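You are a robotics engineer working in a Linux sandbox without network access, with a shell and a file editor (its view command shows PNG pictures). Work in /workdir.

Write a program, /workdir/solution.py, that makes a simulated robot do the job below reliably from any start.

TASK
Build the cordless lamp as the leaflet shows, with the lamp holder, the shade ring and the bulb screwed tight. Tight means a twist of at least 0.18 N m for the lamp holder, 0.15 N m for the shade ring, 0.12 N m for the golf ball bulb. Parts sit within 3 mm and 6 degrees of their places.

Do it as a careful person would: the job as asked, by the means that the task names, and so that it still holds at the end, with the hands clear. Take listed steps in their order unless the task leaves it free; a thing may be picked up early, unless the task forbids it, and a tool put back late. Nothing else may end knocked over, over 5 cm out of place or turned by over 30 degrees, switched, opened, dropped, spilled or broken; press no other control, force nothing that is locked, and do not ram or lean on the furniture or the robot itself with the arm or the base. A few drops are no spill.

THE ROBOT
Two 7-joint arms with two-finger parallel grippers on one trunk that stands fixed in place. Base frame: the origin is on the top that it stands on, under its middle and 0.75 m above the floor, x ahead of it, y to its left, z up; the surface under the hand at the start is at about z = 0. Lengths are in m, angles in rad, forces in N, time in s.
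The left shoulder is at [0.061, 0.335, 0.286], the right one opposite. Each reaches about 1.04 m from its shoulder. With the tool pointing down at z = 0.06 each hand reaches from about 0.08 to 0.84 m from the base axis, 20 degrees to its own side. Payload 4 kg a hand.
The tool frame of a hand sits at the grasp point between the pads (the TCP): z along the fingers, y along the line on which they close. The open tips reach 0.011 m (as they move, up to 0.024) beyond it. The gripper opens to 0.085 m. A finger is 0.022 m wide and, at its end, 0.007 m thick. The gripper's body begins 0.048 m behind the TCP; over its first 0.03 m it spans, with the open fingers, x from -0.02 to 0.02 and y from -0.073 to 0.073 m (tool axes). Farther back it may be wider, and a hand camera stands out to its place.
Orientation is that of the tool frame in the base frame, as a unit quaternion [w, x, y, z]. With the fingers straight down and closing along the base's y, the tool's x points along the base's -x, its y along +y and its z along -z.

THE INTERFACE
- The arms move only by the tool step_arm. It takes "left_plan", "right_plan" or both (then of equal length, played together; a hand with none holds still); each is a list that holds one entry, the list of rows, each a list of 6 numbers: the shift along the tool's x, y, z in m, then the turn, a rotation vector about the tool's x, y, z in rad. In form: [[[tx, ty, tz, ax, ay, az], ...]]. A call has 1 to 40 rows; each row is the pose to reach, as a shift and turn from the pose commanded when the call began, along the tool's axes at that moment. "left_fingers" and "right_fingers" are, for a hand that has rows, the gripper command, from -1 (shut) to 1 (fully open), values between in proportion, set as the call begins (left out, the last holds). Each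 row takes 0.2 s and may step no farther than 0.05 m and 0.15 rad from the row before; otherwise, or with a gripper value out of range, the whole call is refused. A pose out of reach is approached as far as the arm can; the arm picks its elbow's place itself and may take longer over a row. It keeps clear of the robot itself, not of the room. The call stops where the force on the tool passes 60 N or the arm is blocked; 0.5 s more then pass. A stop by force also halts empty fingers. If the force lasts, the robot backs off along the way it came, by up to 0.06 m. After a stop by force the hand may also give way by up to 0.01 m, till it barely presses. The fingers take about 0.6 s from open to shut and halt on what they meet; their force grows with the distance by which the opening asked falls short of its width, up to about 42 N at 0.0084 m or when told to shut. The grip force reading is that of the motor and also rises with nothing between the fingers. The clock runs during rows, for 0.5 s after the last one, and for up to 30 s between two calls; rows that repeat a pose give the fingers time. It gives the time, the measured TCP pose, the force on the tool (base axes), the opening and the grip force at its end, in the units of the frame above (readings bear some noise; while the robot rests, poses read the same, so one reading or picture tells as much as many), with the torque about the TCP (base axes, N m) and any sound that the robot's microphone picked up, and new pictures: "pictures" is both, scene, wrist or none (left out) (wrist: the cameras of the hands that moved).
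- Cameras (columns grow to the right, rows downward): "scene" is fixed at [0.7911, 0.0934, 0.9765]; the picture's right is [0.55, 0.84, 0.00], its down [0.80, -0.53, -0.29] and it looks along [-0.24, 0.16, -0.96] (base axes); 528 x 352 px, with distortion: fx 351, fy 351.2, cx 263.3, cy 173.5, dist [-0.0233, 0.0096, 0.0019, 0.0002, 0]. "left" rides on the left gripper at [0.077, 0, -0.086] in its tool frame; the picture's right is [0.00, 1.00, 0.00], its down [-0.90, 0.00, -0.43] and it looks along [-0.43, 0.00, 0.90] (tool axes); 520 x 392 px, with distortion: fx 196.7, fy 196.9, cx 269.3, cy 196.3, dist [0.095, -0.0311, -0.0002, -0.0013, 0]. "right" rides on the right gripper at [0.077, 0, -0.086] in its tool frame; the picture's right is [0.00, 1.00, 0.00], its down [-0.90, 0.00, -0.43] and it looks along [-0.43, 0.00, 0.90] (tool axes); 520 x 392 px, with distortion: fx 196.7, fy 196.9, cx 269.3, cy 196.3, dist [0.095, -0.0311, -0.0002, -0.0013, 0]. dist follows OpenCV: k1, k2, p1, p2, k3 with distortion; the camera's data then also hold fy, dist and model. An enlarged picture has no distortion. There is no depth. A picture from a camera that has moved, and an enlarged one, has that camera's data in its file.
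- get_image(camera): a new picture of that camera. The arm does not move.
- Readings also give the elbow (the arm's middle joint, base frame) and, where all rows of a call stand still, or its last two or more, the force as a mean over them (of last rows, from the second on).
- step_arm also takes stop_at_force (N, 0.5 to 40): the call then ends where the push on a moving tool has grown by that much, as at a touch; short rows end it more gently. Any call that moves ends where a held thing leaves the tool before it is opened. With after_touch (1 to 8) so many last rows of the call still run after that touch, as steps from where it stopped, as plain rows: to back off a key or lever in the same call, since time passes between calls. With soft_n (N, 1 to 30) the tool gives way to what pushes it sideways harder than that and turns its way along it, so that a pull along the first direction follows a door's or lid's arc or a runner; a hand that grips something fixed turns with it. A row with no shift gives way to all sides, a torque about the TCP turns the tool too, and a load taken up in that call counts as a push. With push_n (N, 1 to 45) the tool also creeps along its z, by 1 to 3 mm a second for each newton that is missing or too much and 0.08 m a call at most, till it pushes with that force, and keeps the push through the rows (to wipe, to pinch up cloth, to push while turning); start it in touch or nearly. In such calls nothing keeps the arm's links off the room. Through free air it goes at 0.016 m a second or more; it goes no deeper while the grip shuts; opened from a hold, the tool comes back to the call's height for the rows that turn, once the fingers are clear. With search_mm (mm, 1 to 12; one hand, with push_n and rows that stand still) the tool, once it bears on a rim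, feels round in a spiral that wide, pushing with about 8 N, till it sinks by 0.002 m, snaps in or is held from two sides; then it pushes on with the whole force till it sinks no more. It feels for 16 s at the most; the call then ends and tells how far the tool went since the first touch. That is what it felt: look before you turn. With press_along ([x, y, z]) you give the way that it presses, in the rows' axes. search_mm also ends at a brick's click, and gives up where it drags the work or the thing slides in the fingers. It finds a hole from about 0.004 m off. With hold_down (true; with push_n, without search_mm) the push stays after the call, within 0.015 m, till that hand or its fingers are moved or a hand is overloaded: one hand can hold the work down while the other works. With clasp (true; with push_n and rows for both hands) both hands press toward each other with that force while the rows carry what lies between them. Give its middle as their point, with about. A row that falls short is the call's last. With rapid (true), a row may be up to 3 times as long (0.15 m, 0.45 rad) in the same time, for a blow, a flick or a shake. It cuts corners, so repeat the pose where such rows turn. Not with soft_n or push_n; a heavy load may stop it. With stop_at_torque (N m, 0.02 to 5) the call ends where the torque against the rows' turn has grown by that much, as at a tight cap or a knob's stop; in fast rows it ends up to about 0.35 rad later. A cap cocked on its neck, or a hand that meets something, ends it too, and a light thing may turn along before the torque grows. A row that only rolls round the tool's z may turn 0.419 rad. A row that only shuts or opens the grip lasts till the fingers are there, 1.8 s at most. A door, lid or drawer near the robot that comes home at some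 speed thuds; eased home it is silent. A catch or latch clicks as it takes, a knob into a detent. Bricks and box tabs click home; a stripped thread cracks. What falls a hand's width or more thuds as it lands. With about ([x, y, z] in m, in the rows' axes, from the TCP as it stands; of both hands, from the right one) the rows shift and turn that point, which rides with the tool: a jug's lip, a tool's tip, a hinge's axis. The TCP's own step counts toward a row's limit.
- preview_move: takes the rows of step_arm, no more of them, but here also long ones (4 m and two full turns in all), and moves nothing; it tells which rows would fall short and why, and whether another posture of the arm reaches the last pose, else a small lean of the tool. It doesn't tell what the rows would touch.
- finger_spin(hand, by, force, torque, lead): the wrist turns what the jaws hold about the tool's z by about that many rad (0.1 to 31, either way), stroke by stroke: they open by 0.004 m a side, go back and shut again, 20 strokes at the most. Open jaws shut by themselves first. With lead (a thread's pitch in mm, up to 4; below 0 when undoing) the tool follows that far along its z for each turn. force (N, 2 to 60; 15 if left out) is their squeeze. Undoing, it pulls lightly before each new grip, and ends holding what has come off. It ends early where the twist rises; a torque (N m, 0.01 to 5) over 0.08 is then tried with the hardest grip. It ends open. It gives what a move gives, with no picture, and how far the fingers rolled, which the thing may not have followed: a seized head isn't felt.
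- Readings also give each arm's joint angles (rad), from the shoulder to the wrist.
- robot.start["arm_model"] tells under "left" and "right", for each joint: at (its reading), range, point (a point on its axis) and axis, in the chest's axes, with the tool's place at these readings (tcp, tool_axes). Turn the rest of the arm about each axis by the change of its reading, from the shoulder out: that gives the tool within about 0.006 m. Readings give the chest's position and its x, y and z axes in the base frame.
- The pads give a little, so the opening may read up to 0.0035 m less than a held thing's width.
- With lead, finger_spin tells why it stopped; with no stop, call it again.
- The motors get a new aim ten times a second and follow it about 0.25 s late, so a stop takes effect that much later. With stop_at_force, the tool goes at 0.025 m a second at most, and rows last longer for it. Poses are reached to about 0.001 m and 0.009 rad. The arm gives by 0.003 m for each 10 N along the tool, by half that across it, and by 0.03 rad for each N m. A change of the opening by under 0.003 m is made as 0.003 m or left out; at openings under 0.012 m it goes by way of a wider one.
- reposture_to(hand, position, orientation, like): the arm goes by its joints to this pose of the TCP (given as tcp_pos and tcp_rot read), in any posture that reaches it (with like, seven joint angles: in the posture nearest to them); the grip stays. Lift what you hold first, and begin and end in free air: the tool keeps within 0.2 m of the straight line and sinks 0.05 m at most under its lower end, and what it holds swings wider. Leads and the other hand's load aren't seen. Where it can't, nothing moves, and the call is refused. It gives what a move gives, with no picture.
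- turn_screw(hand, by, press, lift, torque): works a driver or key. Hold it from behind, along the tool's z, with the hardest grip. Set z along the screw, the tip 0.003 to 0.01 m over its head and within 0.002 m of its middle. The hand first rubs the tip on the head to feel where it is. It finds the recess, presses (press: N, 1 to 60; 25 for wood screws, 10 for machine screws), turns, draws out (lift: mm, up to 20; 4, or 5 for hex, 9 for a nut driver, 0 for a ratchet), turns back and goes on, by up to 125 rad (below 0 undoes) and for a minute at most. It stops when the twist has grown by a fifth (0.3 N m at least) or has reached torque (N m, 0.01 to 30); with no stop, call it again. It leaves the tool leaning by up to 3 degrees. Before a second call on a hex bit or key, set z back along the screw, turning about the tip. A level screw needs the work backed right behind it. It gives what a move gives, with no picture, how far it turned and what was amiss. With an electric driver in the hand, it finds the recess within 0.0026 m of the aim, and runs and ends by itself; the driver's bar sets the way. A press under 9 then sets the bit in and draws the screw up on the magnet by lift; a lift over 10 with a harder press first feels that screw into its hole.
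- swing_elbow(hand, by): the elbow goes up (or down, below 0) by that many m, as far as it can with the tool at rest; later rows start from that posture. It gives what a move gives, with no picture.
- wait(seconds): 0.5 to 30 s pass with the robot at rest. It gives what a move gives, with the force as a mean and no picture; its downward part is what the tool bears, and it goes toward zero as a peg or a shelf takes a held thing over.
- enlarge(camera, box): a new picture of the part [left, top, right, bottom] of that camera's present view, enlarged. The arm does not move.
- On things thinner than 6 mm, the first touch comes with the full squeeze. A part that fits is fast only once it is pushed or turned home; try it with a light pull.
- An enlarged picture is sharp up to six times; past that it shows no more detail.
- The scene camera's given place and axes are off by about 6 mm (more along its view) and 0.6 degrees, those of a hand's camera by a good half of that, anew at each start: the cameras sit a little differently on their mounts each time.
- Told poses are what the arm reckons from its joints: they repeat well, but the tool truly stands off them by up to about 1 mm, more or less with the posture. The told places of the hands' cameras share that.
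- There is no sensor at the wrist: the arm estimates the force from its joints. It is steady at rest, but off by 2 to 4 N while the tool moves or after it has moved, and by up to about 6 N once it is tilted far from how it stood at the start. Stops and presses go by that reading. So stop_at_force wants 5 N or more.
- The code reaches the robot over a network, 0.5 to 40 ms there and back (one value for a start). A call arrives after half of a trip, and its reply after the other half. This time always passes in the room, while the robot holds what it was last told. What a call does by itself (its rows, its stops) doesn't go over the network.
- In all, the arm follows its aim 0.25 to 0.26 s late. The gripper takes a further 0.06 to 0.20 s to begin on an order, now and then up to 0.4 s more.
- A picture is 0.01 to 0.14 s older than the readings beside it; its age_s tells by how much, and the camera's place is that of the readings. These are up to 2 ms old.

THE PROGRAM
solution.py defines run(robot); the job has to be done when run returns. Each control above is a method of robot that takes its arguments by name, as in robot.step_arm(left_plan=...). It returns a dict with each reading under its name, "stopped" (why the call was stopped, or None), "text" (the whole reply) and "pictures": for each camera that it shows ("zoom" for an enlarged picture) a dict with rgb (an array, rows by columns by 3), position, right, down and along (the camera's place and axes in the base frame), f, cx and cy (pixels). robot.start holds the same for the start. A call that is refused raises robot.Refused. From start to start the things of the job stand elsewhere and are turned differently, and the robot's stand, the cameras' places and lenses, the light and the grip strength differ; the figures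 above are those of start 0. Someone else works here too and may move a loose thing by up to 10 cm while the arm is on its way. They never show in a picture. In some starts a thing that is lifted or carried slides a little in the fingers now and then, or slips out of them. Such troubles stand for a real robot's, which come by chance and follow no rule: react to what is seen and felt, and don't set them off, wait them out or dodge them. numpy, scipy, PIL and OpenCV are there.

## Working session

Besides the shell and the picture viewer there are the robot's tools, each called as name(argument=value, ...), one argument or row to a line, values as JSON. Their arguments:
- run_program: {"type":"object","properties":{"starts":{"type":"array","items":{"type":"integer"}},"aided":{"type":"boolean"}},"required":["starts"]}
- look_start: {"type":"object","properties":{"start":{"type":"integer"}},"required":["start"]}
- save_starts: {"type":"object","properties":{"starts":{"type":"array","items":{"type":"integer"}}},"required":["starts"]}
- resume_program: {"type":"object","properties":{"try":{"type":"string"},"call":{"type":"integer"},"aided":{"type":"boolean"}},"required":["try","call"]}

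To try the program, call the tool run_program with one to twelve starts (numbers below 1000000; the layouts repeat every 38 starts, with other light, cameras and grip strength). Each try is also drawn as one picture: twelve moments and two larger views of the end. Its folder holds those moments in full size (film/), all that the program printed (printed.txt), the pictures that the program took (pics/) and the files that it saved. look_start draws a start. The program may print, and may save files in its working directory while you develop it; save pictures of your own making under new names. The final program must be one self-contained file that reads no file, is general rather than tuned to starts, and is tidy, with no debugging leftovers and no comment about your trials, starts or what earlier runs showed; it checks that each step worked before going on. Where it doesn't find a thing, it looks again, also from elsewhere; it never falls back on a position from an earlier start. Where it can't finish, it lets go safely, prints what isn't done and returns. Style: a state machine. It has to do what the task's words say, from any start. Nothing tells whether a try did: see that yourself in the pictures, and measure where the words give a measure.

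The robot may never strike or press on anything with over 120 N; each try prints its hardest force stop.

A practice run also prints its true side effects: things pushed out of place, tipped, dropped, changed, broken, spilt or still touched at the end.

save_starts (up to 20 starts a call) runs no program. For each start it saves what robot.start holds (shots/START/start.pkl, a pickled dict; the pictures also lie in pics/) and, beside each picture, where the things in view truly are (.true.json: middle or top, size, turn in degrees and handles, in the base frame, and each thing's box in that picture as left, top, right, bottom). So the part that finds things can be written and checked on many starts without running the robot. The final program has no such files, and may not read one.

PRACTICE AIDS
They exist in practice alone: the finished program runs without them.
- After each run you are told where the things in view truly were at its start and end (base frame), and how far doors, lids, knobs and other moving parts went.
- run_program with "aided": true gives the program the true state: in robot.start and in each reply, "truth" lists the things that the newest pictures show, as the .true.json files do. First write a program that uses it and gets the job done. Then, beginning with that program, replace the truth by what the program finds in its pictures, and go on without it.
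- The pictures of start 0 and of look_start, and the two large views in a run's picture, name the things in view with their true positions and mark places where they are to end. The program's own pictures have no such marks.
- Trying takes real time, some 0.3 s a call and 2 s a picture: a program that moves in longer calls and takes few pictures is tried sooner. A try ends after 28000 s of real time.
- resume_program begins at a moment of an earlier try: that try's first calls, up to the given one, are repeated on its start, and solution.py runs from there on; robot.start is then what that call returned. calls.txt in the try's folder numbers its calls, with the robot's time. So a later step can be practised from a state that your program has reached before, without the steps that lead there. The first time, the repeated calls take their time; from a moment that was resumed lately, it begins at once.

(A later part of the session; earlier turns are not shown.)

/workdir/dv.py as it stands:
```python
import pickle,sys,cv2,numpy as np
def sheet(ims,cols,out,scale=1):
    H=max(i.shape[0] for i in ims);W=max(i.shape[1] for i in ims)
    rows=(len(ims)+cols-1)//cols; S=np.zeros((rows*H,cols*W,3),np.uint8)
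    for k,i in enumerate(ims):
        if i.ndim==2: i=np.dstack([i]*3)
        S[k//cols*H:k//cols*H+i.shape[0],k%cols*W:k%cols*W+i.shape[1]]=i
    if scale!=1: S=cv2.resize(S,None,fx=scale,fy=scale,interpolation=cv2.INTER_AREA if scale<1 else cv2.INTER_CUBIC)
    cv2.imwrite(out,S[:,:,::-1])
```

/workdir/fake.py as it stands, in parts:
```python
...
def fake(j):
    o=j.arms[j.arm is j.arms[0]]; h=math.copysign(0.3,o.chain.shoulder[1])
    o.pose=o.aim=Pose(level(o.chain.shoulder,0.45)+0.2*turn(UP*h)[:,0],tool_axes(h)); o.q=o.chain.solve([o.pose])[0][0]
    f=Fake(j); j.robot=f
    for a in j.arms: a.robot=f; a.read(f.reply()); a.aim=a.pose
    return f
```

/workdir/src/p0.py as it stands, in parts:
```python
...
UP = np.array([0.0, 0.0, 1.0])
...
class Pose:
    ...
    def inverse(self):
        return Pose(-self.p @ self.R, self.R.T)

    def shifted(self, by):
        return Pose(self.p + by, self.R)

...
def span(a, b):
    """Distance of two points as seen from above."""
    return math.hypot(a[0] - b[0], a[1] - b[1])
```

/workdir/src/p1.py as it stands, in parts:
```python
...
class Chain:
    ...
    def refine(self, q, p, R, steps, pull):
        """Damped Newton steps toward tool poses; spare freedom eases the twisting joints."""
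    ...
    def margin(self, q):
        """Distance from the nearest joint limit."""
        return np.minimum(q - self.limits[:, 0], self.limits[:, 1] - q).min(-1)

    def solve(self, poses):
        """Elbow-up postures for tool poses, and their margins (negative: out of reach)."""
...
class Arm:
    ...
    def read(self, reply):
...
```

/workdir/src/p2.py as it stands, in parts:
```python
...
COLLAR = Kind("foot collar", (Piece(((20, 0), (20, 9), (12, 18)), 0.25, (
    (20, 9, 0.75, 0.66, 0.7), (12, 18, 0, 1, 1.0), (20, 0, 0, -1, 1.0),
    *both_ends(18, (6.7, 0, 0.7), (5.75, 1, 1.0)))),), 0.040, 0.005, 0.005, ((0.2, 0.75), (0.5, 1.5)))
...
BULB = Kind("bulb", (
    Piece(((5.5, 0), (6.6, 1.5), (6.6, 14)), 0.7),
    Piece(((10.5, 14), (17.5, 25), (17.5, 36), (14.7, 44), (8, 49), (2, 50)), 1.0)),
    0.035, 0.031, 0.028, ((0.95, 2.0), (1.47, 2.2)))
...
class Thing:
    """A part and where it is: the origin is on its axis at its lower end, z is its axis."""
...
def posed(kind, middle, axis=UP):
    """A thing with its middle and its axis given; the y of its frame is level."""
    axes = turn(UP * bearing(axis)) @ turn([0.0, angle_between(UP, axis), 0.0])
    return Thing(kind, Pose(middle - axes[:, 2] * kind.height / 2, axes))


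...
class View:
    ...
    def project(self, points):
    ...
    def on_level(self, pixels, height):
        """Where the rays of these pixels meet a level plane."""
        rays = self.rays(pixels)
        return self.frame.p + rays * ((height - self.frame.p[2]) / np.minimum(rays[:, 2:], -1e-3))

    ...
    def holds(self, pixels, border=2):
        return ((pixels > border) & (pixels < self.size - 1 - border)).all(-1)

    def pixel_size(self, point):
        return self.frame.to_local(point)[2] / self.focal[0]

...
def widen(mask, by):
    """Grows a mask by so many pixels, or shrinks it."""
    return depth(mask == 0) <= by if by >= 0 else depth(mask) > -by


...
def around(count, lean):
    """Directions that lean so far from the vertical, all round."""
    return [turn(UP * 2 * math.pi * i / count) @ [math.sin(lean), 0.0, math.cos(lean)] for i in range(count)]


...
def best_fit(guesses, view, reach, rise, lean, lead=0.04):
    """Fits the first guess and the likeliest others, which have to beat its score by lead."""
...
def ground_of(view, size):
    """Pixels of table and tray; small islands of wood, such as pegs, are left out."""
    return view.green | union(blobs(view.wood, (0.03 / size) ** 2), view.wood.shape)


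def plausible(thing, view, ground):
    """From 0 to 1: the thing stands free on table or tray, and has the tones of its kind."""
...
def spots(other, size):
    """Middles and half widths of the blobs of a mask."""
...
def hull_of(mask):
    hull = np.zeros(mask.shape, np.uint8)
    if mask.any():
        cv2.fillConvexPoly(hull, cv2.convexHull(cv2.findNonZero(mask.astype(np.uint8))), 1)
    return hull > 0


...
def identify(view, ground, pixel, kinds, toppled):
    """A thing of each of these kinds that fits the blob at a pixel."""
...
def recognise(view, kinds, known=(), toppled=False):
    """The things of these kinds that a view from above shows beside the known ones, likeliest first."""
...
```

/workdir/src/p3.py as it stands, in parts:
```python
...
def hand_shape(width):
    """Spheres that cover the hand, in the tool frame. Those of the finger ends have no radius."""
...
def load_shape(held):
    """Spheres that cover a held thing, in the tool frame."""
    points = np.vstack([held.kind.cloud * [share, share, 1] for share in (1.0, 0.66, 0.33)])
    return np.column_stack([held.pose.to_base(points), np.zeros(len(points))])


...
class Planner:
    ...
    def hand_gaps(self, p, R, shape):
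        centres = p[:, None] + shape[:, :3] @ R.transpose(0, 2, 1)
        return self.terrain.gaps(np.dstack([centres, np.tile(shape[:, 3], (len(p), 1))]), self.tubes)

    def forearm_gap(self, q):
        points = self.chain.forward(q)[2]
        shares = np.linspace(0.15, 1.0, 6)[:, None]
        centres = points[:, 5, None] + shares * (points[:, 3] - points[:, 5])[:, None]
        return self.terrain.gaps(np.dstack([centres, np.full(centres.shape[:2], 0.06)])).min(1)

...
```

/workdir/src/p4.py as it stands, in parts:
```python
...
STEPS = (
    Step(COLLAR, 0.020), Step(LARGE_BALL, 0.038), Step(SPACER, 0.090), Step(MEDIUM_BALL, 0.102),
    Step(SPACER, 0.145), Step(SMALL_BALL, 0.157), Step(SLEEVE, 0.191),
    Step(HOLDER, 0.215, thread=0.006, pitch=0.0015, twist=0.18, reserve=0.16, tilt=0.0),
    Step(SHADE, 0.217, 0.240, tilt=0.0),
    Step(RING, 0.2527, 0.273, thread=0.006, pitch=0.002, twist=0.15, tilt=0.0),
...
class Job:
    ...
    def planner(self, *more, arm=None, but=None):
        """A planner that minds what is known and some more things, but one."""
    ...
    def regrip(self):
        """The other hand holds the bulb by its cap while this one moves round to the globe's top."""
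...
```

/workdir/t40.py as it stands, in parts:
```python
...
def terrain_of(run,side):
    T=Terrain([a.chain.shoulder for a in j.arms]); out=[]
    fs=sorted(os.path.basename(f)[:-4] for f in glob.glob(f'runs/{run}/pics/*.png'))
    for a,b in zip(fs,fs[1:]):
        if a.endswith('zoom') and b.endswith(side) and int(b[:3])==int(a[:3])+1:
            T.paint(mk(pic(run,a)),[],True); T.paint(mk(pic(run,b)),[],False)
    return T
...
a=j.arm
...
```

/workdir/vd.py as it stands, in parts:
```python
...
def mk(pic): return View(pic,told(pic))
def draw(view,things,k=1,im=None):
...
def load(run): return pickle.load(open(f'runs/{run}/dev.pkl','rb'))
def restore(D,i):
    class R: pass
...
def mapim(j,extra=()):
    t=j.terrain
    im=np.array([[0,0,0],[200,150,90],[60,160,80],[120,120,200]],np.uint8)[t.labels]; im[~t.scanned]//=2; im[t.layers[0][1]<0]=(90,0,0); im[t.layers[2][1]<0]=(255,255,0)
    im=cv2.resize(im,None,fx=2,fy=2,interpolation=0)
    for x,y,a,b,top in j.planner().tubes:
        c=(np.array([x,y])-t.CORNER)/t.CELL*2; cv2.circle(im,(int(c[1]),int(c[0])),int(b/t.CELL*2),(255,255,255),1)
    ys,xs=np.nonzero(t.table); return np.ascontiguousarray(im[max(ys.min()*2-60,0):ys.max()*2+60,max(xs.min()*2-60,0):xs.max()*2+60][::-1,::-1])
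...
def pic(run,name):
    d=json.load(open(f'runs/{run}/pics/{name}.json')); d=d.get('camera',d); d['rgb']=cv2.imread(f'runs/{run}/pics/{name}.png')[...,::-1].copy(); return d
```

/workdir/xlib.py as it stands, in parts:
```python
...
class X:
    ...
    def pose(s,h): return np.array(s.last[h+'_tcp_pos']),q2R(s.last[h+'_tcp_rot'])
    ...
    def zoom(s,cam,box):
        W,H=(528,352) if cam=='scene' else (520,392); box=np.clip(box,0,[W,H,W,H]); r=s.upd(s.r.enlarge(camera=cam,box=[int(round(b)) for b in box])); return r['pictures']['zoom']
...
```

run_program(
  starts=[83,85,86,87,88,89,90,91,94,95,96,115],
)

```text
start 83: the program ran to its end; ended at 1030 s after 508 calls; force stops 0; side effects: none; picture: runs/029_start83/film.png
truly, at the start (base frame, m): lamp base middle [0.384, -0.321, 0.114], turned 60.0 degrees; foot collar middle [0.373, -0.509, 0.014], turned 52.0 degrees; large crystal ball middle [0.162, -0.429, 0.031], turned 175.0 degrees; spacer middle [0.278, -0.607, 0.011], turned -27.0 degrees; medium crystal ball middle [0.103, -0.505, 0.027], turned 65.0 degrees; spacer middle [0.227, -0.387, 0.011], turned 52.0 degrees; small crystal ball middle [0.26, -0.466, 0.022], turned -131.0 degrees; neck sleeve middle [0.285, -0.699, 0.012], turned -134.0 degrees; drum shade middle [0.549, -0.095, 0.05], turned 50.0 degrees; lamp holder middle [0.583, -0.279, 0.034], turned 52.0 degrees; shade ring middle [0.632, -0.216, 0.013], turned 52.0 degrees; golf ball bulb middle [0.689, -0.122, 0.023], turned -136.0 degrees; cordless lamp leaflet middle [0.214, -0.084, 0.133], turned 50.0 degrees; lamp stem tray middle [0.248, -0.506, 0.008], turned 52.0 degrees; lamp shade tray middle [0.553, -0.154, 0.012], turned 52.0 degrees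; teal shorts middle [0.605, 0.151, 0.036], its own corners (two of the hem, then the upper outer ends) [[0.543, 0.141, 0.006], [0.639, 0.083, 0.006], [0.636, 0.055, 0.03], [0.513, 0.111, 0.01]], the middle of its top edge [0.664, 0.088, 0.05], 19% lying open
truly, at the end (base frame, m): lamp base middle [0.384, -0.319, 0.114], turned 33.0 degrees; foot collar middle [0.384, -0.319, 0.029], turned -100.0 degrees; large crystal ball middle [0.385, -0.319, 0.064], turned 98.0 degrees; medium crystal ball middle [0.385, -0.318, 0.123], turned -3.0 degrees; spacer middle [0.384, -0.32, 0.096], turned -3.0 degrees; small crystal ball middle [0.385, -0.319, 0.174], turned 94.0 degrees; neck sleeve middle [0.385, -0.319, 0.203], turned -139.0 degrees; drum shade middle [0.383, -0.318, 0.262], turned 34.0 degrees; lamp holder middle [0.384, -0.319, 0.244], turned 74.0 degrees; shade ring middle [0.384, -0.319, 0.26], turned -24.0 degrees; golf ball bulb middle [0.384, -0.319, 0.282], turned -144.0 degrees
The lamp is built.

start 85: the program ran to its end; ended at 949 s after 504 calls; force stops 0; side effects: none; picture: runs/029_start85/film.png
truly, at the start (base frame, m): lamp base middle [0.54, 0.324, 0.114], turned 96.0 degrees; foot collar middle [0.709, 0.284, 0.014], turned 131.0 degrees; large crystal ball middle [0.663, 0.026, 0.031], turned 19.0 degrees; spacer middle [0.772, 0.163, 0.011], turned -103.0 degrees; medium crystal ball middle [0.698, 0.139, 0.027], turned -166.0 degrees; spacer middle [0.563, 0.162, 0.011], turned 131.0 degrees; small crystal ball middle [0.604, 0.209, 0.022], turned -12.0 degrees; neck sleeve middle [0.891, 0.158, 0.012], turned -135.0 degrees; drum shade middle [0.351, 0.489, 0.05], turned 131.0 degrees; lamp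 holder middle [0.52, 0.532, 0.034], turned 131.0 degrees; shade ring middle [0.495, 0.587, 0.013], turned 17.0 degrees; golf ball bulb middle [0.412, 0.616, 0.023], turned -63.0 degrees; storm peg middle [0.704, -0.556, 0.243], turned -148.0 degrees; lamp shade tray middle [0.393, 0.526, 0.012], turned 131.0 degrees; parcel label middle [0.704, -0.556, 0.125], turned -139.0 degrees; peg tray middle [0.763, -0.623, 0.237], turned -139.0 degrees
truly, at the end (base frame, m): lamp base middle [0.542, 0.325, 0.114], turned 45.0 degrees; foot collar middle [0.543, 0.325, 0.029], turned 64.0 degrees; large crystal ball middle [0.542, 0.326, 0.064], turned -42.0 degrees; medium crystal ball middle [0.542, 0.325, 0.123], turned 93.0 degrees; spacer middle [0.542, 0.324, 0.096], turned 36.0 degrees; small crystal ball middle [0.542, 0.325, 0.174], turned 83.0 degrees; neck sleeve middle [0.542, 0.325, 0.203], turned -91.0 degrees; drum shade middle [0.543, 0.325, 0.262], turned -78.0 degrees; lamp holder middle [0.542, 0.325, 0.244], turned 55.0 degrees; shade ring middle [0.542, 0.325, 0.26], turned 6.0 degrees; golf ball bulb middle [0.542, 0.325, 0.282], turned 136.0 degrees
The lamp is built.

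start 86: the program ran to its end; ended at 1068 s after 562 calls; force stops 0; side effects: none; picture: runs/029_start86/film.png
truly, at the start (base frame, m): lamp base middle [0.49, -0.355, 0.114], turned -114.0 degrees; foot collar middle [0.522, -0.58, 0.014], turned 48.0 degrees; large crystal ball middle [0.33, -0.51, 0.031], turned 48.0 degrees; spacer middle [0.418, -0.696, 0.011], turned 48.0 degrees; medium crystal ball middle [0.388, -0.603, 0.027], turned -52.0 degrees; spacer middle [0.383, -0.45, 0.011], turned 48.0 degrees; small crystal ball middle [0.483, -0.528, 0.022], turned -164.0 degrees; neck sleeve middle [0.457, -0.606, 0.017], turned -172.0 degrees; drum shade middle [0.689, -0.191, 0.05], turned 43.0 degrees; lamp holder middle [0.736, -0.359, 0.034], turned 43.0 degrees; shade ring middle [0.766, -0.286, 0.013], turned -116.0 degrees; golf ball bulb middle [0.889, -0.264, 0.023], turned 101.0 degrees; cordless lamp leaflet middle [0.366, -0.147, 0.133], turned 42.0 degrees; lamp stem tray middle [0.397, -0.57, 0.008], turned 48.0 degrees; teal shorts middle [0.795, 0.064, 0.036], its own corners (two of the hem, then the upper outer ends) [[0.733, 0.058, 0.006], [0.824, -0.006, 0.006], [0.82, -0.035, 0.03], [0.7, 0.029, 0.01]], the middle of its top edge [0.849, -0.003, 0.05], 19% lying open; lamp shade tray middle [0.726, -0.232, 0.012], turned 43.0 degrees
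truly, at the end (base frame, m): lamp base middle [0.493, -0.36, 0.114], turned -176.0 degrees; foot collar middle [0.493, -0.361, 0.029], turned -144.0 degrees; large crystal ball middle [0.493, -0.36, 0.064], turned -128.0 degrees; spacer middle [0.492, -0.361, 0.096], turned -18.0 degrees; small crystal ball middle [0.493, -0.36, 0.174], turned -30.0 degrees; neck sleeve middle [0.493, -0.361, 0.203], turned -39.0 degrees; drum shade middle [0.493, -0.36, 0.262], turned -54.0 degrees; lamp holder middle [0.493, -0.36, 0.244], turned -119.0 degrees; shade ring middle [0.493, -0.36, 0.26], turned -171.0 degrees; golf ball bulb middle [0.493, -0.36, 0.282], turned -2.0 degrees
The lamp is built.

start 87: the program ran to its end; ended at 1061 s after 540 calls; force stops 0; side effects: none; picture: runs/029_start87/film.png
truly, at the start (base frame, m): lamp base middle [0.403, 0.167, 0.114], turned 19.0 degrees; foot collar middle [0.592, 0.117, 0.014], turned 120.0 degrees; large crystal ball middle [0.523, -0.109, 0.031], turned -105.0 degrees; spacer middle [0.684, -0.027, 0.011], turned 64.0 degrees; medium crystal ball middle [0.615, -0.044, 0.027], turned -176.0 degrees; spacer middle [0.425, 0.025, 0.011], turned 120.0 degrees; small crystal ball middle [0.489, 0.075, 0.022], turned -85.0 degrees; neck sleeve middle [0.63, 0.052, 0.017], turned 120.0 degrees; drum shade middle [0.262, 0.399, 0.05], turned 59.0 degrees; lamp holder middle [0.447, 0.385, 0.034], turned 122.0 degrees; shade ring middle [0.405, 0.453, 0.013], turned 122.0 degrees; golf ball bulb middle [0.394, 0.522, 0.022], turned -177.0 degrees; lamp shade tray middle [0.32, 0.4, 0.012], turned 122.0 degrees; cordless lamp leaflet middle [0.167, 0.061, 0.133], turned 119.0 degrees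; lamp stem tray middle [0.543, 0.001, 0.008], turned 120.0 degrees
truly, at the end (base frame, m): lamp base middle [0.405, 0.166, 0.114], turned -27.0 degrees; foot collar middle [0.406, 0.167, 0.029], turned 22.0 degrees; large crystal ball middle [0.406, 0.165, 0.064], turned 1.0 degrees; medium crystal ball middle [0.405, 0.167, 0.123], turned 115.0 degrees; spacer middle [0.406, 0.166, 0.096], turned 67.0 degrees; small crystal ball middle [0.406, 0.166, 0.174], turned 13.0 degrees; neck sleeve middle [0.406, 0.166, 0.203], turned 52.0 degrees; drum shade middle [0.406, 0.166, 0.262], turned -148.0 degrees; lamp holder middle [0.405, 0.166, 0.244], turned -63.0 degrees; shade ring middle [0.405, 0.166, 0.26], turned -104.0 degrees; golf ball bulb middle [0.405, 0.166, 0.282], turned -2.0 degrees
The lamp is built.

start 88: the program ran to its end; ended at 1121 s after 558 calls; force stops 0; side effects: none; picture: runs/029_start88/film.png
truly, at the start (base frame, m): lamp base middle [0.335, -0.301, 0.114], turned -116.0 degrees; foot collar middle [0.356, -0.532, 0.014], turned 46.0 degrees; large crystal ball middle [0.1, -0.478, 0.031], turned 156.0 degrees; spacer middle [0.249, -0.644, 0.011], turned 46.0 degrees; medium crystal ball middle [0.207, -0.562, 0.027], turned -132.0 degrees; spacer middle [0.222, -0.397, 0.011], turned 46.0 degrees; small crystal ball middle [0.474, -0.406, 0.017], turned -150.0 degrees; neck sleeve middle [0.285, -0.616, 0.017], turned 58.0 degrees; drum shade middle [0.529, -0.159, 0.05], turned 50.0 degrees; lamp holder middle [0.596, -0.32, 0.034], turned 50.0 degrees; shade ring middle [0.628, -0.259, 0.013], turned -163.0 degrees; golf ball bulb middle [0.715, -0.171, 0.022], turned -133.0 degrees; cordless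 lamp leaflet middle [0.24, -0.075, 0.133], turned 38.0 degrees; lamp stem tray middle [0.232, -0.517, 0.008], turned 46.0 degrees; teal shorts middle [0.651, 0.102, 0.036], its own corners (two of the hem, then the upper outer ends) [[0.589, 0.099, 0.006], [0.678, 0.032, 0.006], [0.673, 0.003, 0.03], [0.555, 0.071, 0.01]], the middle of its top edge [0.703, 0.034, 0.05], 19% lying open; lamp shade tray middle [0.571, -0.195, 0.012], turned 50.0 degrees
truly, at the end (base frame, m): lamp base middle [0.336, -0.297, 0.114], turned -150.0 degrees; foot collar middle [0.337, -0.298, 0.029], turned -95.0 degrees; large crystal ball middle [0.336, -0.298, 0.064], turned 102.0 degrees; medium crystal ball middle [0.337, -0.298, 0.123], turned 114.0 degrees; spacer middle [0.336, -0.298, 0.096], turned -67.0 degrees; small crystal ball middle [0.336, -0.298, 0.174], turned -161.0 degrees; neck sleeve middle [0.336, -0.298, 0.203], turned -88.0 degrees; drum shade middle [0.337, -0.297, 0.262], turned 94.0 degrees; lamp holder middle [0.336, -0.297, 0.244], turned 70.0 degrees; shade ring middle [0.336, -0.297, 0.26], turned -127.0 degrees; golf ball bulb middle [0.336, -0.297, 0.282], turned -13.0 degrees
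The lamp is built.

start 89: the program ran to its end; ended at 1018 s after 526 calls; force stops 0; side effects: none; picture: runs/029_start89/film.png
truly, at the start (base frame, m): lamp base middle [0.527, 0.326, 0.114], turned -148.0 degrees; foot collar middle [0.677, 0.252, 0.014], turned 133.0 degrees; large crystal ball middle [0.63, 0.017, 0.031], turned -42.0 degrees; spacer middle [0.783, 0.138, 0.011], turned 133.0 degrees; medium crystal ball middle [0.706, 0.13, 0.027], turned -128.0 degrees; spacer middle [0.535, 0.125, 0.011], turned 133.0 degrees; small crystal ball middle [0.591, 0.187, 0.022], turned -49.0 degrees; neck sleeve middle [0.801, 0.214, 0.012], turned -69.0 degrees; drum shade middle [0.303, 0.448, 0.05], turned 134.0 degrees; lamp holder middle [0.471, 0.497, 0.034], turned 134.0 degrees; shade ring middle [0.393, 0.563, 0.013], turned 178.0 degrees; golf ball bulb middle [0.373, 0.64, 0.023], turned -116.0 degrees; storm peg middle [0.697, -0.588, 0.243], turned -146.0 degrees; parcel label middle [0.697, -0.589, 0.125], turned -137.0 degrees; storm peg middle [0.738, -0.632, 0.243], turned -131.0 degrees; label feeder middle [0.715, -0.608, 0.088], turned -137.0 degrees
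truly, at the end (base frame, m): lamp base middle [0.525, 0.322, 0.114], turned 149.0 degrees; foot collar middle [0.525, 0.322, 0.029], turned 64.0 degrees; large crystal ball middle [0.524, 0.323, 0.064], turned -86.0 degrees; medium crystal ball middle [0.525, 0.322, 0.123], turned -173.0 degrees; spacer middle [0.524, 0.322, 0.096], turned -157.0 degrees; small crystal ball middle [0.525, 0.321, 0.174], turned -18.0 degrees; neck sleeve middle [0.525, 0.321, 0.203], turned -120.0 degrees; drum shade middle [0.526, 0.321, 0.262], turned -94.0 degrees; lamp holder middle [0.525, 0.322, 0.244], turned 128.0 degrees; shade ring middle [0.525, 0.322, 0.26], turned -105.0 degrees; golf ball bulb middle [0.525, 0.322, 0.282], turned -134.0 degrees
The lamp is built.

start 90: the program ran to its end; ended at 1041 s after 536 calls; force stops 0; side effects: none; picture: runs/029_start90/film.png
truly, at the start (base frame, m): lamp base middle [0.461, 0.166, 0.114], turned -80.0 degrees; foot collar middle [0.652, 0.133, 0.014], turned 124.0 degrees; large crystal ball middle [0.536, -0.034, 0.031], turned 124.0 degrees; spacer middle [0.718, -0.003, 0.011], turned 1.0 degrees; medium crystal ball middle [0.621, -0.064, 0.027], turned 107.0 degrees; spacer middle [0.492, 0.032, 0.011], turned 124.0 degrees; small crystal ball middle [0.578, 0.065, 0.022], turned 124.0 degrees; neck sleeve middle [0.806, -0.008, 0.012], turned -89.0 degrees; drum shade middle [0.318, 0.403, 0.05], turned 61.0 degrees; lamp holder middle [0.521, 0.415, 0.034], turned 127.0 degrees; shade ring middle [0.473, 0.48, 0.013], turned 127.0 degrees; golf ball bulb middle [0.398, 0.545, 0.023], turned -36.0 degrees; storm peg middle [0.535, -0.698, 0.243], turned -155.0 degrees; storm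 peg middle [0.568, -0.748, 0.243], turned -140.0 degrees; parcel label middle [0.535, -0.699, 0.125], turned -146.0 degrees; peg tray middle [0.585, -0.773, 0.237], turned -146.0 degrees
truly, at the end (base frame, m): lamp base middle [0.464, 0.166, 0.114], turned -97.0 degrees; foot collar middle [0.464, 0.166, 0.029], turned 64.0 degrees; large crystal ball middle [0.464, 0.167, 0.064], turned 90.0 degrees; spacer middle [0.463, 0.167, 0.151], turned -157.0 degrees; medium crystal ball middle [0.464, 0.167, 0.123], turned 96.0 degrees; spacer middle [0.464, 0.166, 0.096], turned 79.0 degrees; small crystal ball middle [0.463, 0.167, 0.174], turned 125.0 degrees; neck sleeve middle [0.464, 0.167, 0.203], turned -177.0 degrees; drum shade middle [0.464, 0.165, 0.262], turned 142.0 degrees; lamp holder middle [0.464, 0.166, 0.244], turned -121.0 degrees; shade ring middle [0.464, 0.166, 0.26], turned 64.0 degrees; golf ball bulb middle [0.464, 0.166, 0.282], turned -20.0 degrees
The lamp is built.

start 91: the program ran to its end; ended at 1021 s after 516 calls; force stops 0; side effects: none; picture: runs/029_start91/film.png
truly, at the start (base frame, m): lamp base middle [0.396, -0.305, 0.114], turned -18.0 degrees; foot collar middle [0.428, -0.512, 0.014], turned 52.0 degrees; large crystal ball middle [0.323, -0.528, 0.031], turned 46.0 degrees; spacer middle [0.333, -0.635, 0.011], turned 52.0 degrees; medium crystal ball middle [0.188, -0.533, 0.027], turned 100.0 degrees; spacer middle [0.281, -0.392, 0.011], turned 52.0 degrees; small crystal ball middle [0.369, -0.444, 0.022], turned -44.0 degrees; neck sleeve middle [0.307, -0.599, 0.017], turned 140.0 degrees; drum shade middle [0.578, -0.094, 0.05], turned -141.0 degrees; lamp holder middle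 [0.632, -0.268, 0.034], turned 51.0 degrees; shade ring middle [0.711, -0.213, 0.013], turned -121.0 degrees; golf ball bulb middle [0.741, -0.118, 0.024], turned -134.0 degrees; lamp shade tray middle [0.603, -0.143, 0.012], turned 51.0 degrees; cordless lamp leaflet middle [0.296, -0.039, 0.133], turned 46.0 degrees; teal shorts middle [0.655, 0.149, 0.036], its own corners (two of the hem, then the upper outer ends) [[0.593, 0.139, 0.006], [0.689, 0.081, 0.006], [0.687, 0.053, 0.03], [0.563, 0.108, 0.01]], the middle of its top edge [0.714, 0.086, 0.05], 19% lying open; lamp stem tray middle [0.303, -0.511, 0.008], turned 52.0 degrees
truly, at the end (base frame, m): lamp base middle [0.397, -0.306, 0.114], turned -46.0 degrees; foot collar middle [0.397, -0.306, 0.029], turned -84.0 degrees; large crystal ball middle [0.397, -0.307, 0.064], turned -96.0 degrees; medium crystal ball middle [0.397, -0.307, 0.123], turned -38.0 degrees; small crystal ball middle [0.398, -0.307, 0.174], turned 153.0 degrees; neck sleeve middle [0.397, -0.307, 0.203], turned -23.0 degrees; drum shade middle [0.396, -0.306, 0.262], turned -166.0 degrees; lamp holder middle [0.397, -0.306, 0.244], turned -69.0 degrees; shade ring middle [0.397, -0.306, 0.26], turned 48.0 degrees; golf ball bulb middle [0.397, -0.306, 0.282], turned 72.0 degrees
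The lamp is built.

start 94: the program ran to its end; ended at 899 s after 459 calls; force stops 0; side effects: none; picture: runs/029_start94/film.png
truly, at the start (base frame, m): lamp base middle [0.493, -0.358, 0.114], turned 38.0 degrees; foot collar middle [0.452, -0.563, 0.014], turned 44.0 degrees; large crystal ball middle [0.266, -0.478, 0.031], turned 44.0 degrees; spacer middle [0.327, -0.635, 0.011], turned -175.0 degrees; medium crystal ball middle [0.225, -0.565, 0.027], turned 127.0 degrees; spacer middle [0.324, -0.423, 0.011], turned 44.0 degrees; small crystal ball middle [0.372, -0.501, 0.022], turned 44.0 degrees; neck sleeve middle [0.264, -0.679, 0.012], turned -119.0 degrees; drum shade middle [0.641, -0.197, 0.05], turned 44.0 degrees; lamp holder middle [0.691, -0.364, 0.034], turned 44.0 degrees; shade ring middle [0.768, -0.3, 0.013], turned 139.0 degrees; golf ball bulb middle [0.839, -0.255, 0.022], turned -49.0 degrees; cordless lamp leaflet middle [0.359, -0.096, 0.133], turned 34.0 degrees; lamp stem tray middle [0.329, -0.543, 0.008], turned 44.0 degrees
truly, at the end (base frame, m): lamp base middle [0.494, -0.357, 0.114], turned 35.0 degrees; medium crystal ball middle [0.494, -0.357, 0.123], turned 2.0 degrees; spacer middle [0.494, -0.357, 0.096], turned 18.0 degrees; small crystal ball middle [0.494, -0.357, 0.174], turned -80.0 degrees; neck sleeve middle [0.494, -0.357, 0.203], turned 87.0 degrees; drum shade middle [0.494, -0.357, 0.262], turned -80.0 degrees; lamp holder middle [0.494, -0.357, 0.244], turned 16.0 degrees; shade ring middle [0.494, -0.357, 0.26], turned -94.0 degrees; golf ball bulb middle [0.839, -0.256, 0.022], turned -49.0 degrees; lamp shade tray middle [0.679, -0.237, 0.012], turned 44.0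 degrees; teal shorts middle [0.773, 0.059, 0.036], its own corners (two of the hem, then the upper outer ends) [[0.71, 0.057, 0.006], [0.797, -0.013, 0.006], [0.79, -0.041, 0.03], [0.675, 0.032, 0.01]], the middle of its top edge [0.822, -0.012, 0.05], 19% lying open
Not done: bulb

start 95: the program ran to its end; ended at 927 s after 490 calls; force stops 0; side effects: none; picture: runs/029_start95/film.png
truly, at the start (base frame, m): lamp base middle [0.416, 0.288, 0.114], turned -137.0 degrees; foot collar middle [0.635, 0.292, 0.014], turned 144.0 degrees; large crystal ball middle [0.771, 0.117, 0.027], turned -40.0 degrees; spacer middle [0.76, 0.201, 0.011], turned 144.0 degrees; medium crystal ball middle [0.648, 0.052, 0.027], turned 179.0 degrees; spacer middle [0.518, 0.142, 0.011], turned 144.0 degrees; small crystal ball middle [0.51, 0.373, 0.017], turned -47.0 degrees; neck sleeve middle [0.82, 0.187, 0.012], turned -106.0 degrees; drum shade middle [0.203, 0.447, 0.05], turned -119.0 degrees; lamp holder middle [0.394, 0.491, 0.034], turned 142.0 degrees; shade ring middle [0.354, 0.567, 0.013], turned -62.0 degrees; golf ball bulb middle [0.268, 0.589, 0.032], turned 142.0 degrees; cordless lamp leaflet middle [0.254, 0.076, 0.133], turned 136.0 degrees; lamp shade tray middle [0.27, 0.461, 0.012], turned 142.0 degrees; lamp stem tray middle [0.636, 0.167, 0.008], turned 144.0 degrees
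truly, at the end (base frame, m): lamp base middle [0.418, 0.29, 0.114], turned 177.0 degrees; foot collar middle [0.418, 0.29, 0.029], turned 48.0 degrees; large crystal ball middle [0.417, 0.29, 0.064], turned -145.0 degrees; medium crystal ball middle [0.417, 0.29, 0.123], turned 106.0 degrees; spacer middle [0.418, 0.289, 0.096], turned 88.0 degrees; small crystal ball middle [0.418, 0.289, 0.174], turned 77.0 degrees; neck sleeve middle [0.418, 0.29, 0.203], turned 158.0 degrees; drum shade middle [0.418, 0.288, 0.262], turned 180.0 degrees; lamp holder middle [0.418, 0.29, 0.244], turned 158.0 degrees; shade ring middle [0.418, 0.29, 0.26], turned 80.0 degrees; golf ball bulb middle [0.418, 0.29, 0.282], turned -47.0 degrees
The lamp is built.

start 96: the program ran to its end; ended at 917 s after 491 calls; force stops 0; side effects: none; picture: runs/029_start96/film.png
truly, at the start (base frame, m): lamp base middle [0.418, 0.299, 0.114], turned 43.0 degrees; foot collar middle [0.606, 0.271, 0.014], turned 140.0 degrees; large crystal ball middle [0.556, 0.034, 0.031], turned 178.0 degrees; spacer middle [0.716, 0.145, 0.011], turned -34.0 degrees; medium crystal ball middle [0.624, 0.149, 0.027], turned -89.0 degrees; spacer middle [0.481, 0.128, 0.011], turned 140.0 degrees; small crystal ball middle [0.57, 0.199, 0.022], turned -153.0 degrees; neck sleeve middle [0.763, 0.134, 0.012], turned 75.0 degrees; drum shade middle [0.212, 0.463, 0.05], turned -30.0 degrees; lamp holder middle [0.379, 0.498, 0.034], turned 141.0 degrees; shade ring middle [0.317, 0.548, 0.013], turned 141.0 degrees; golf ball bulb middle [0.254, 0.598, 0.032], turned 141.0 degrees; cordless lamp leaflet middle [0.239, 0.065, 0.133], turned 141.0 degrees; lamp shade tray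 middle [0.254, 0.47, 0.012], turned 141.0 degrees; lamp stem tray middle [0.6, 0.146, 0.008], turned 140.0 degrees
truly, at the end (base frame, m): lamp base middle [0.422, 0.303, 0.114], turned -13.0 degrees; foot collar middle [0.421, 0.304, 0.029], turned 30.0 degrees; large crystal ball middle [0.422, 0.303, 0.064], turned 112.0 degrees; medium crystal ball middle [0.422, 0.303, 0.123], turned 180.0 degrees; spacer middle [0.422, 0.303, 0.096], turned 137.0 degrees; small crystal ball middle [0.422, 0.303, 0.174], turned 145.0 degrees; neck sleeve middle [0.422, 0.302, 0.203], turned -31.0 degrees; drum shade middle [0.422, 0.302, 0.262], turned 108.0 degrees; lamp holder middle [0.422, 0.303, 0.244], turned -26.0 degrees; shade ring middle [0.422, 0.303, 0.26], turned -89.0 degrees; golf ball bulb middle [0.422, 0.303, 0.282], turned -139.0 degrees
The lamp is built.

start 115: the program ran to its end; ended at 689 s after 163 calls; force stops 0; side effects: none; picture: runs/029_start115/film.png
truly, at the start (base frame, m): lamp base middle [0.437, 0.277, 0.114], turned -133.0 degrees; foot collar middle [0.611, 0.257, 0.014], turned 136.0 degrees; large crystal ball middle [0.534, 0.067, 0.031], turned 136.0 degrees; spacer middle [0.642, 0.165, 0.011], turned -8.0 degrees; medium crystal ball middle [0.584, -0.006, 0.027], turned -148.0 degrees; spacer middle [0.476, 0.123, 0.011], turned 136.0 degrees; small crystal ball middle [0.514, 0.164, 0.022], turned 69.0 degrees; neck sleeve middle [0.697, 0.181, 0.017], turned 86.0 degrees; drum shade middle [0.237, 0.43, 0.05], turned 136.0 degrees; lamp holder middle [0.402, 0.487, 0.034], turned 136.0 degrees; shade ring middle [0.357, 0.536, 0.013], turned -53.0 degrees; golf ball bulb middle [0.276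, 0.555, 0.023], turned -139.0 degrees; cordless lamp leaflet middle [0.209, 0.076, 0.133], turned 132.0 degrees; lamp stem tray middle [0.596, 0.133, 0.008], turned 136.0 degrees; lamp shade tray middle [0.275, 0.47, 0.012], turned 136.0 degrees
truly, at the end (base frame, m): lamp base middle [0.437, 0.277, 0.114], turned -133.0 degrees; foot collar middle [0.591, 0.127, 0.025], turned -45.0 degrees; large crystal ball middle [0.534, 0.067, 0.031], turned 136.0 degrees; spacer middle [0.642, 0.165, 0.011], turned -8.0 degrees; medium crystal ball middle [0.584, -0.006, 0.027], turned -148.0 degrees; spacer middle [0.476, 0.123, 0.011], turned 136.0 degrees; small crystal ball middle [0.514, 0.164, 0.022], turned 69.0 degrees; neck sleeve middle [0.697, 0.181, 0.017], turned 86.0 degrees; drum shade middle [0.237, 0.43, 0.05], turned 136.0 degrees; lamp holder middle [0.402, 0.487, 0.034], turned 136.0 degrees; shade ring middle [0.357, 0.536, 0.013], turned -53.0 degrees; golf ball bulb middle [0.276, 0.555, 0.023], turned -139.0 degrees
Not done: foot collar, large ball, spacer, medium ball, spacer, small ball, neck sleeve, lamp holder, shade, shade ring, bulb
```

```bash
cd /workdir; cat > ps.py <<'E'
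# ps.py RUN lo hi out cols [kind]: sheet of a run's pictures
from vd import *
run,lo,hi,out,cols=sys.argv[1:6]; kind=sys.argv[6] if len(sys.argv)>6 else 'zoom'
ims=[]
for f in sorted(glob.glob(f'runs/{run}/pics/*{kind}.png')):
    n=f.split('/')[-1]
    if int(lo)<=int(n[:3])<=int(hi):
        im=cv2.resize(cv2.imread(f)[...,::-1],(390,294),interpolation=cv2.INTER_AREA); cv2.putText(im,n[:-4],(5,15),0,.5,(255,255,0),1); ims.append(im)
sheet(ims,int(cols),out,1.0)
E
ls runs/029_start94/pics/*zoom.png | xargs -n1 basename | cut -c1-3 | tail -32 | tr '\n' ' '; echo; ls runs/029_start115/pics/*zoom.png | xargs -n1 basename | cut -c1-3 | tr '\n' ' '; python3 ps.py 029_start115 33 120 v/a.png 5;  python3 ps.py 029_start94 455 600 v/b.png 5
```

```text
298 300 310 373 376 379 382 387 393 395 397 406 410 414 420 422 424 434 479 483 486 490 496 497 498 499 500 501 502 503 504 505 
011 014 015 017 020 021 023 024 027 029 030 034 039 046 051 056 061 066 073 080 089 094 100 105 110 117 123 128 132 137 141 146 150 155 160 167 172 177 181 186 191 
```

View /workdir/v/a.png

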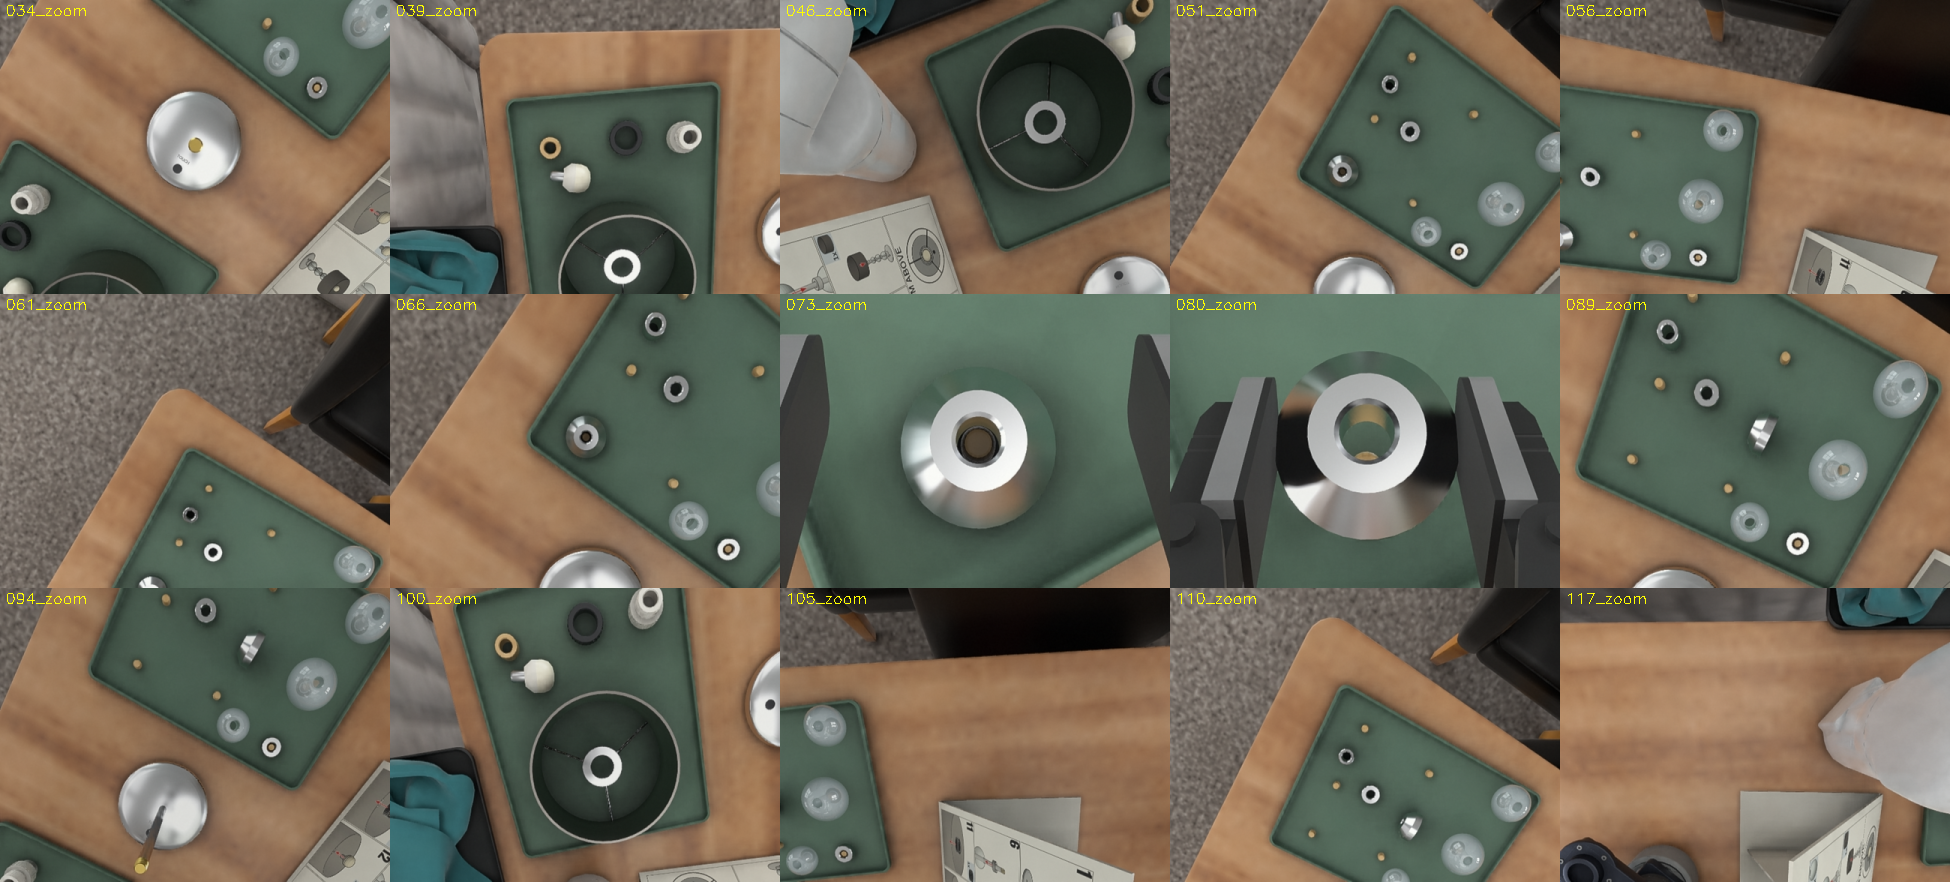

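View /workdir/v/b.png

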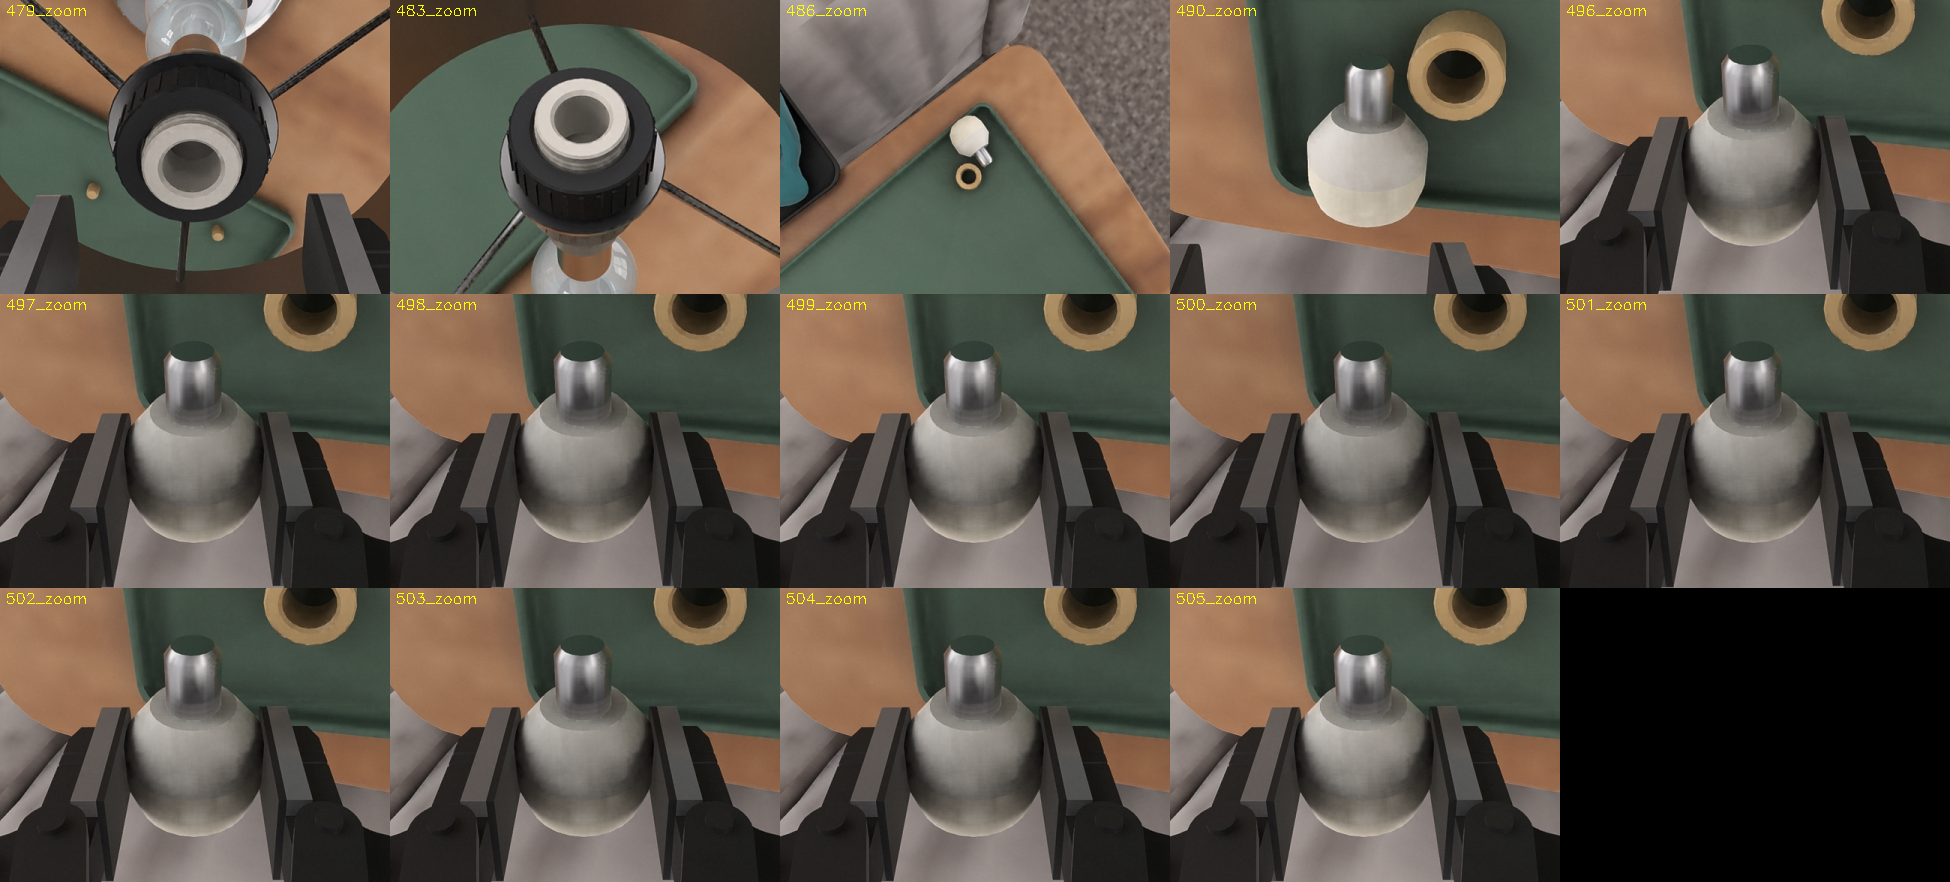

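```bash
cd /workdir && cat > t47.py <<'E'
from vd import *
run='029_start115'; P=np.array([.591,.127,.025]); ims=[]
for f in sorted(glob.glob(f'runs/{run}/pics/*zoom.png')):
    n=f.split('/')[-1][:-4]
    if n<'089': continue
    v=mk(pic(run,n)); u=v.project(P)
    if not v.holds(u,25): continue
    size=v.pixel_size(v.on_level(v.size/2,.02)[0]); g=ground_of(v,size)
    table = widen(hull_of(widen(g, -0.012 / size)), 0.04 / size)
    sp=[(p,round(float(h)*1000,1)) for p,h in spots(table&~g,size) if np.hypot(*(p-u))*size<.03]
    r=[(t.kind.name,round(t.score,2)) for t in recognise(v,[s.kind for s in STEPS],(),True) if span(t.middle,P)<.03]
    ts=identify(v,g,sp[0][0] if sp else u,[COLLAR],True)
    print(n,[h for _,h in sp],r,[(round(t.score,2),round(plausible(t,v,g),2),t.axis) for t in ts])
    x,y=u.astype(int); im=draw(v,ts,3); m=np.repeat(np.repeat(g,3,0),3,1); im2=im.copy(); im2[m]//=3
    ims+=[cv2.resize(i[max(y*3-120,0):y*3+120,max(x*3-120,0):x*3+120],(240,240)) for i in (im,im2)]
sheet(ims,6,'v/a.png',1.0)
E
python3 t47.py
cat > t48.py <<'E'
from fake import *
import os
exec(open('t40.py').read().split('import os')[1].split("D=load")[0])
D=load('022_start18'); i=[i for i,s in enumerate(D['snap']) if s['state']=='regrip'][0]
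j=restore(D,i); j.terrain=terrain_of('029_start94','right'); a=j.arm
v=mk(pic('029_start94','497_zoom')); a.pose=v.frame@a.mount.inverse; q,m=a.chain.solve([a.pose]); a.q=q[0]; print(a.pose.p,a.pose.R[:,2],a.q,m)
seen=best_fit([posed(BULB,np.array([.839,-.255,.057]),w) for w in around(24,1.57)],v,0.008,0.0012,0.1); print(seen.score,seen.middle,seen.axis)
j.held=j.taken=Thing(BULB,a.pose.inverse@seen.pose); shape=np.vstack([hand_shape(.035),load_shape(j.held)]); P=j.planner()
rises=(0.0,0.03,0.07,0.12,0.18,0.25,0.33); tops=[a.pose.shifted(UP*r) for r in rises]; p=np.array([t.p for t in tops]); R=np.array([t.R for t in tops])
f_,miss=a.chain.refine(np.tile(a.q,(7,1)),p,R,12,0.0); print('miss',miss*1000,'margin',a.chain.margin(f_),'gaps',P.hand_gaps(p,R,shape).min(1)*1000,'forearm',P.forearm_gap(f_)*1000)
m=mapim(j); cv2.imwrite('v/b.png',m[...,::-1])
f=fake(j); j.inspect=lambda:True; tr=j.travel; res=[]
j.travel=lambda *a,**k:(res.append(tr(*a,**k)),res[-1])[1]
j.regrip(); print(res)
E
python3 t48.py; tail -18 runs/029_start94/calls.txt | tr '\n' ';'
```

```text
089_zoom [10.4] [('neck sleeve', 0.64)] [(0.47, 1.0, array([-0.7 , -0.72, -0.  ]))]
094_zoom [11.4] [('foot collar', 0.52)] [(0.52, 1.0, array([0.72, 0.69, 0.02]))]
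110_zoom [10.9] [('shade ring', 0.61)] []
146_zoom [11.2] [('neck sleeve', 0.55)] [(0.51, 1.0, array([-0.71, -0.71, -0.  ]))]
160_zoom [10.8] [('shade ring', 0.54)] [(0.48, 1.0, array([-0.02,  0.02, -1.  ]))]
[ 0.84 -0.25  0.07] [ 0.21 -0.16 -0.96] [ 0.18  1.39  0.02  0.16  0.18  1.42 -2.62] [-0.09]
0.635613041612059 [ 0.84 -0.26  0.06] [ 0.77  0.64 -0.05]
miss [  0.     1.74  22.82  25.76  46.05  75.45 117.29] margin [-0.09 -0.28  0.12 -0.09 -0.09 -0.09 -0.09] gaps [27.22 40.   40.   40.   40.   40.   40.  ] forearm [40. 40. 40. 40. 40. 40. 40.]
[False, np.True_]
442 881.0 s step_arm;443 883.5 s step_arm;444 884.8 s step_arm;445 886.6 s step_arm;446 888.3 s step_arm;447 888.3 s enlarge;448 888.6 s enlarge;449 888.8 s enlarge;450 889.0 s enlarge;451 889.1 s enlarge;452 889.4 s enlarge;453 889.5 s enlarge;454 889.7 s enlarge;455 889.9 s enlarge;456 890.1 s enlarge;457 895.7 s step_arm;458 897.1 s step_arm;459 898.5 s step_arm;
```

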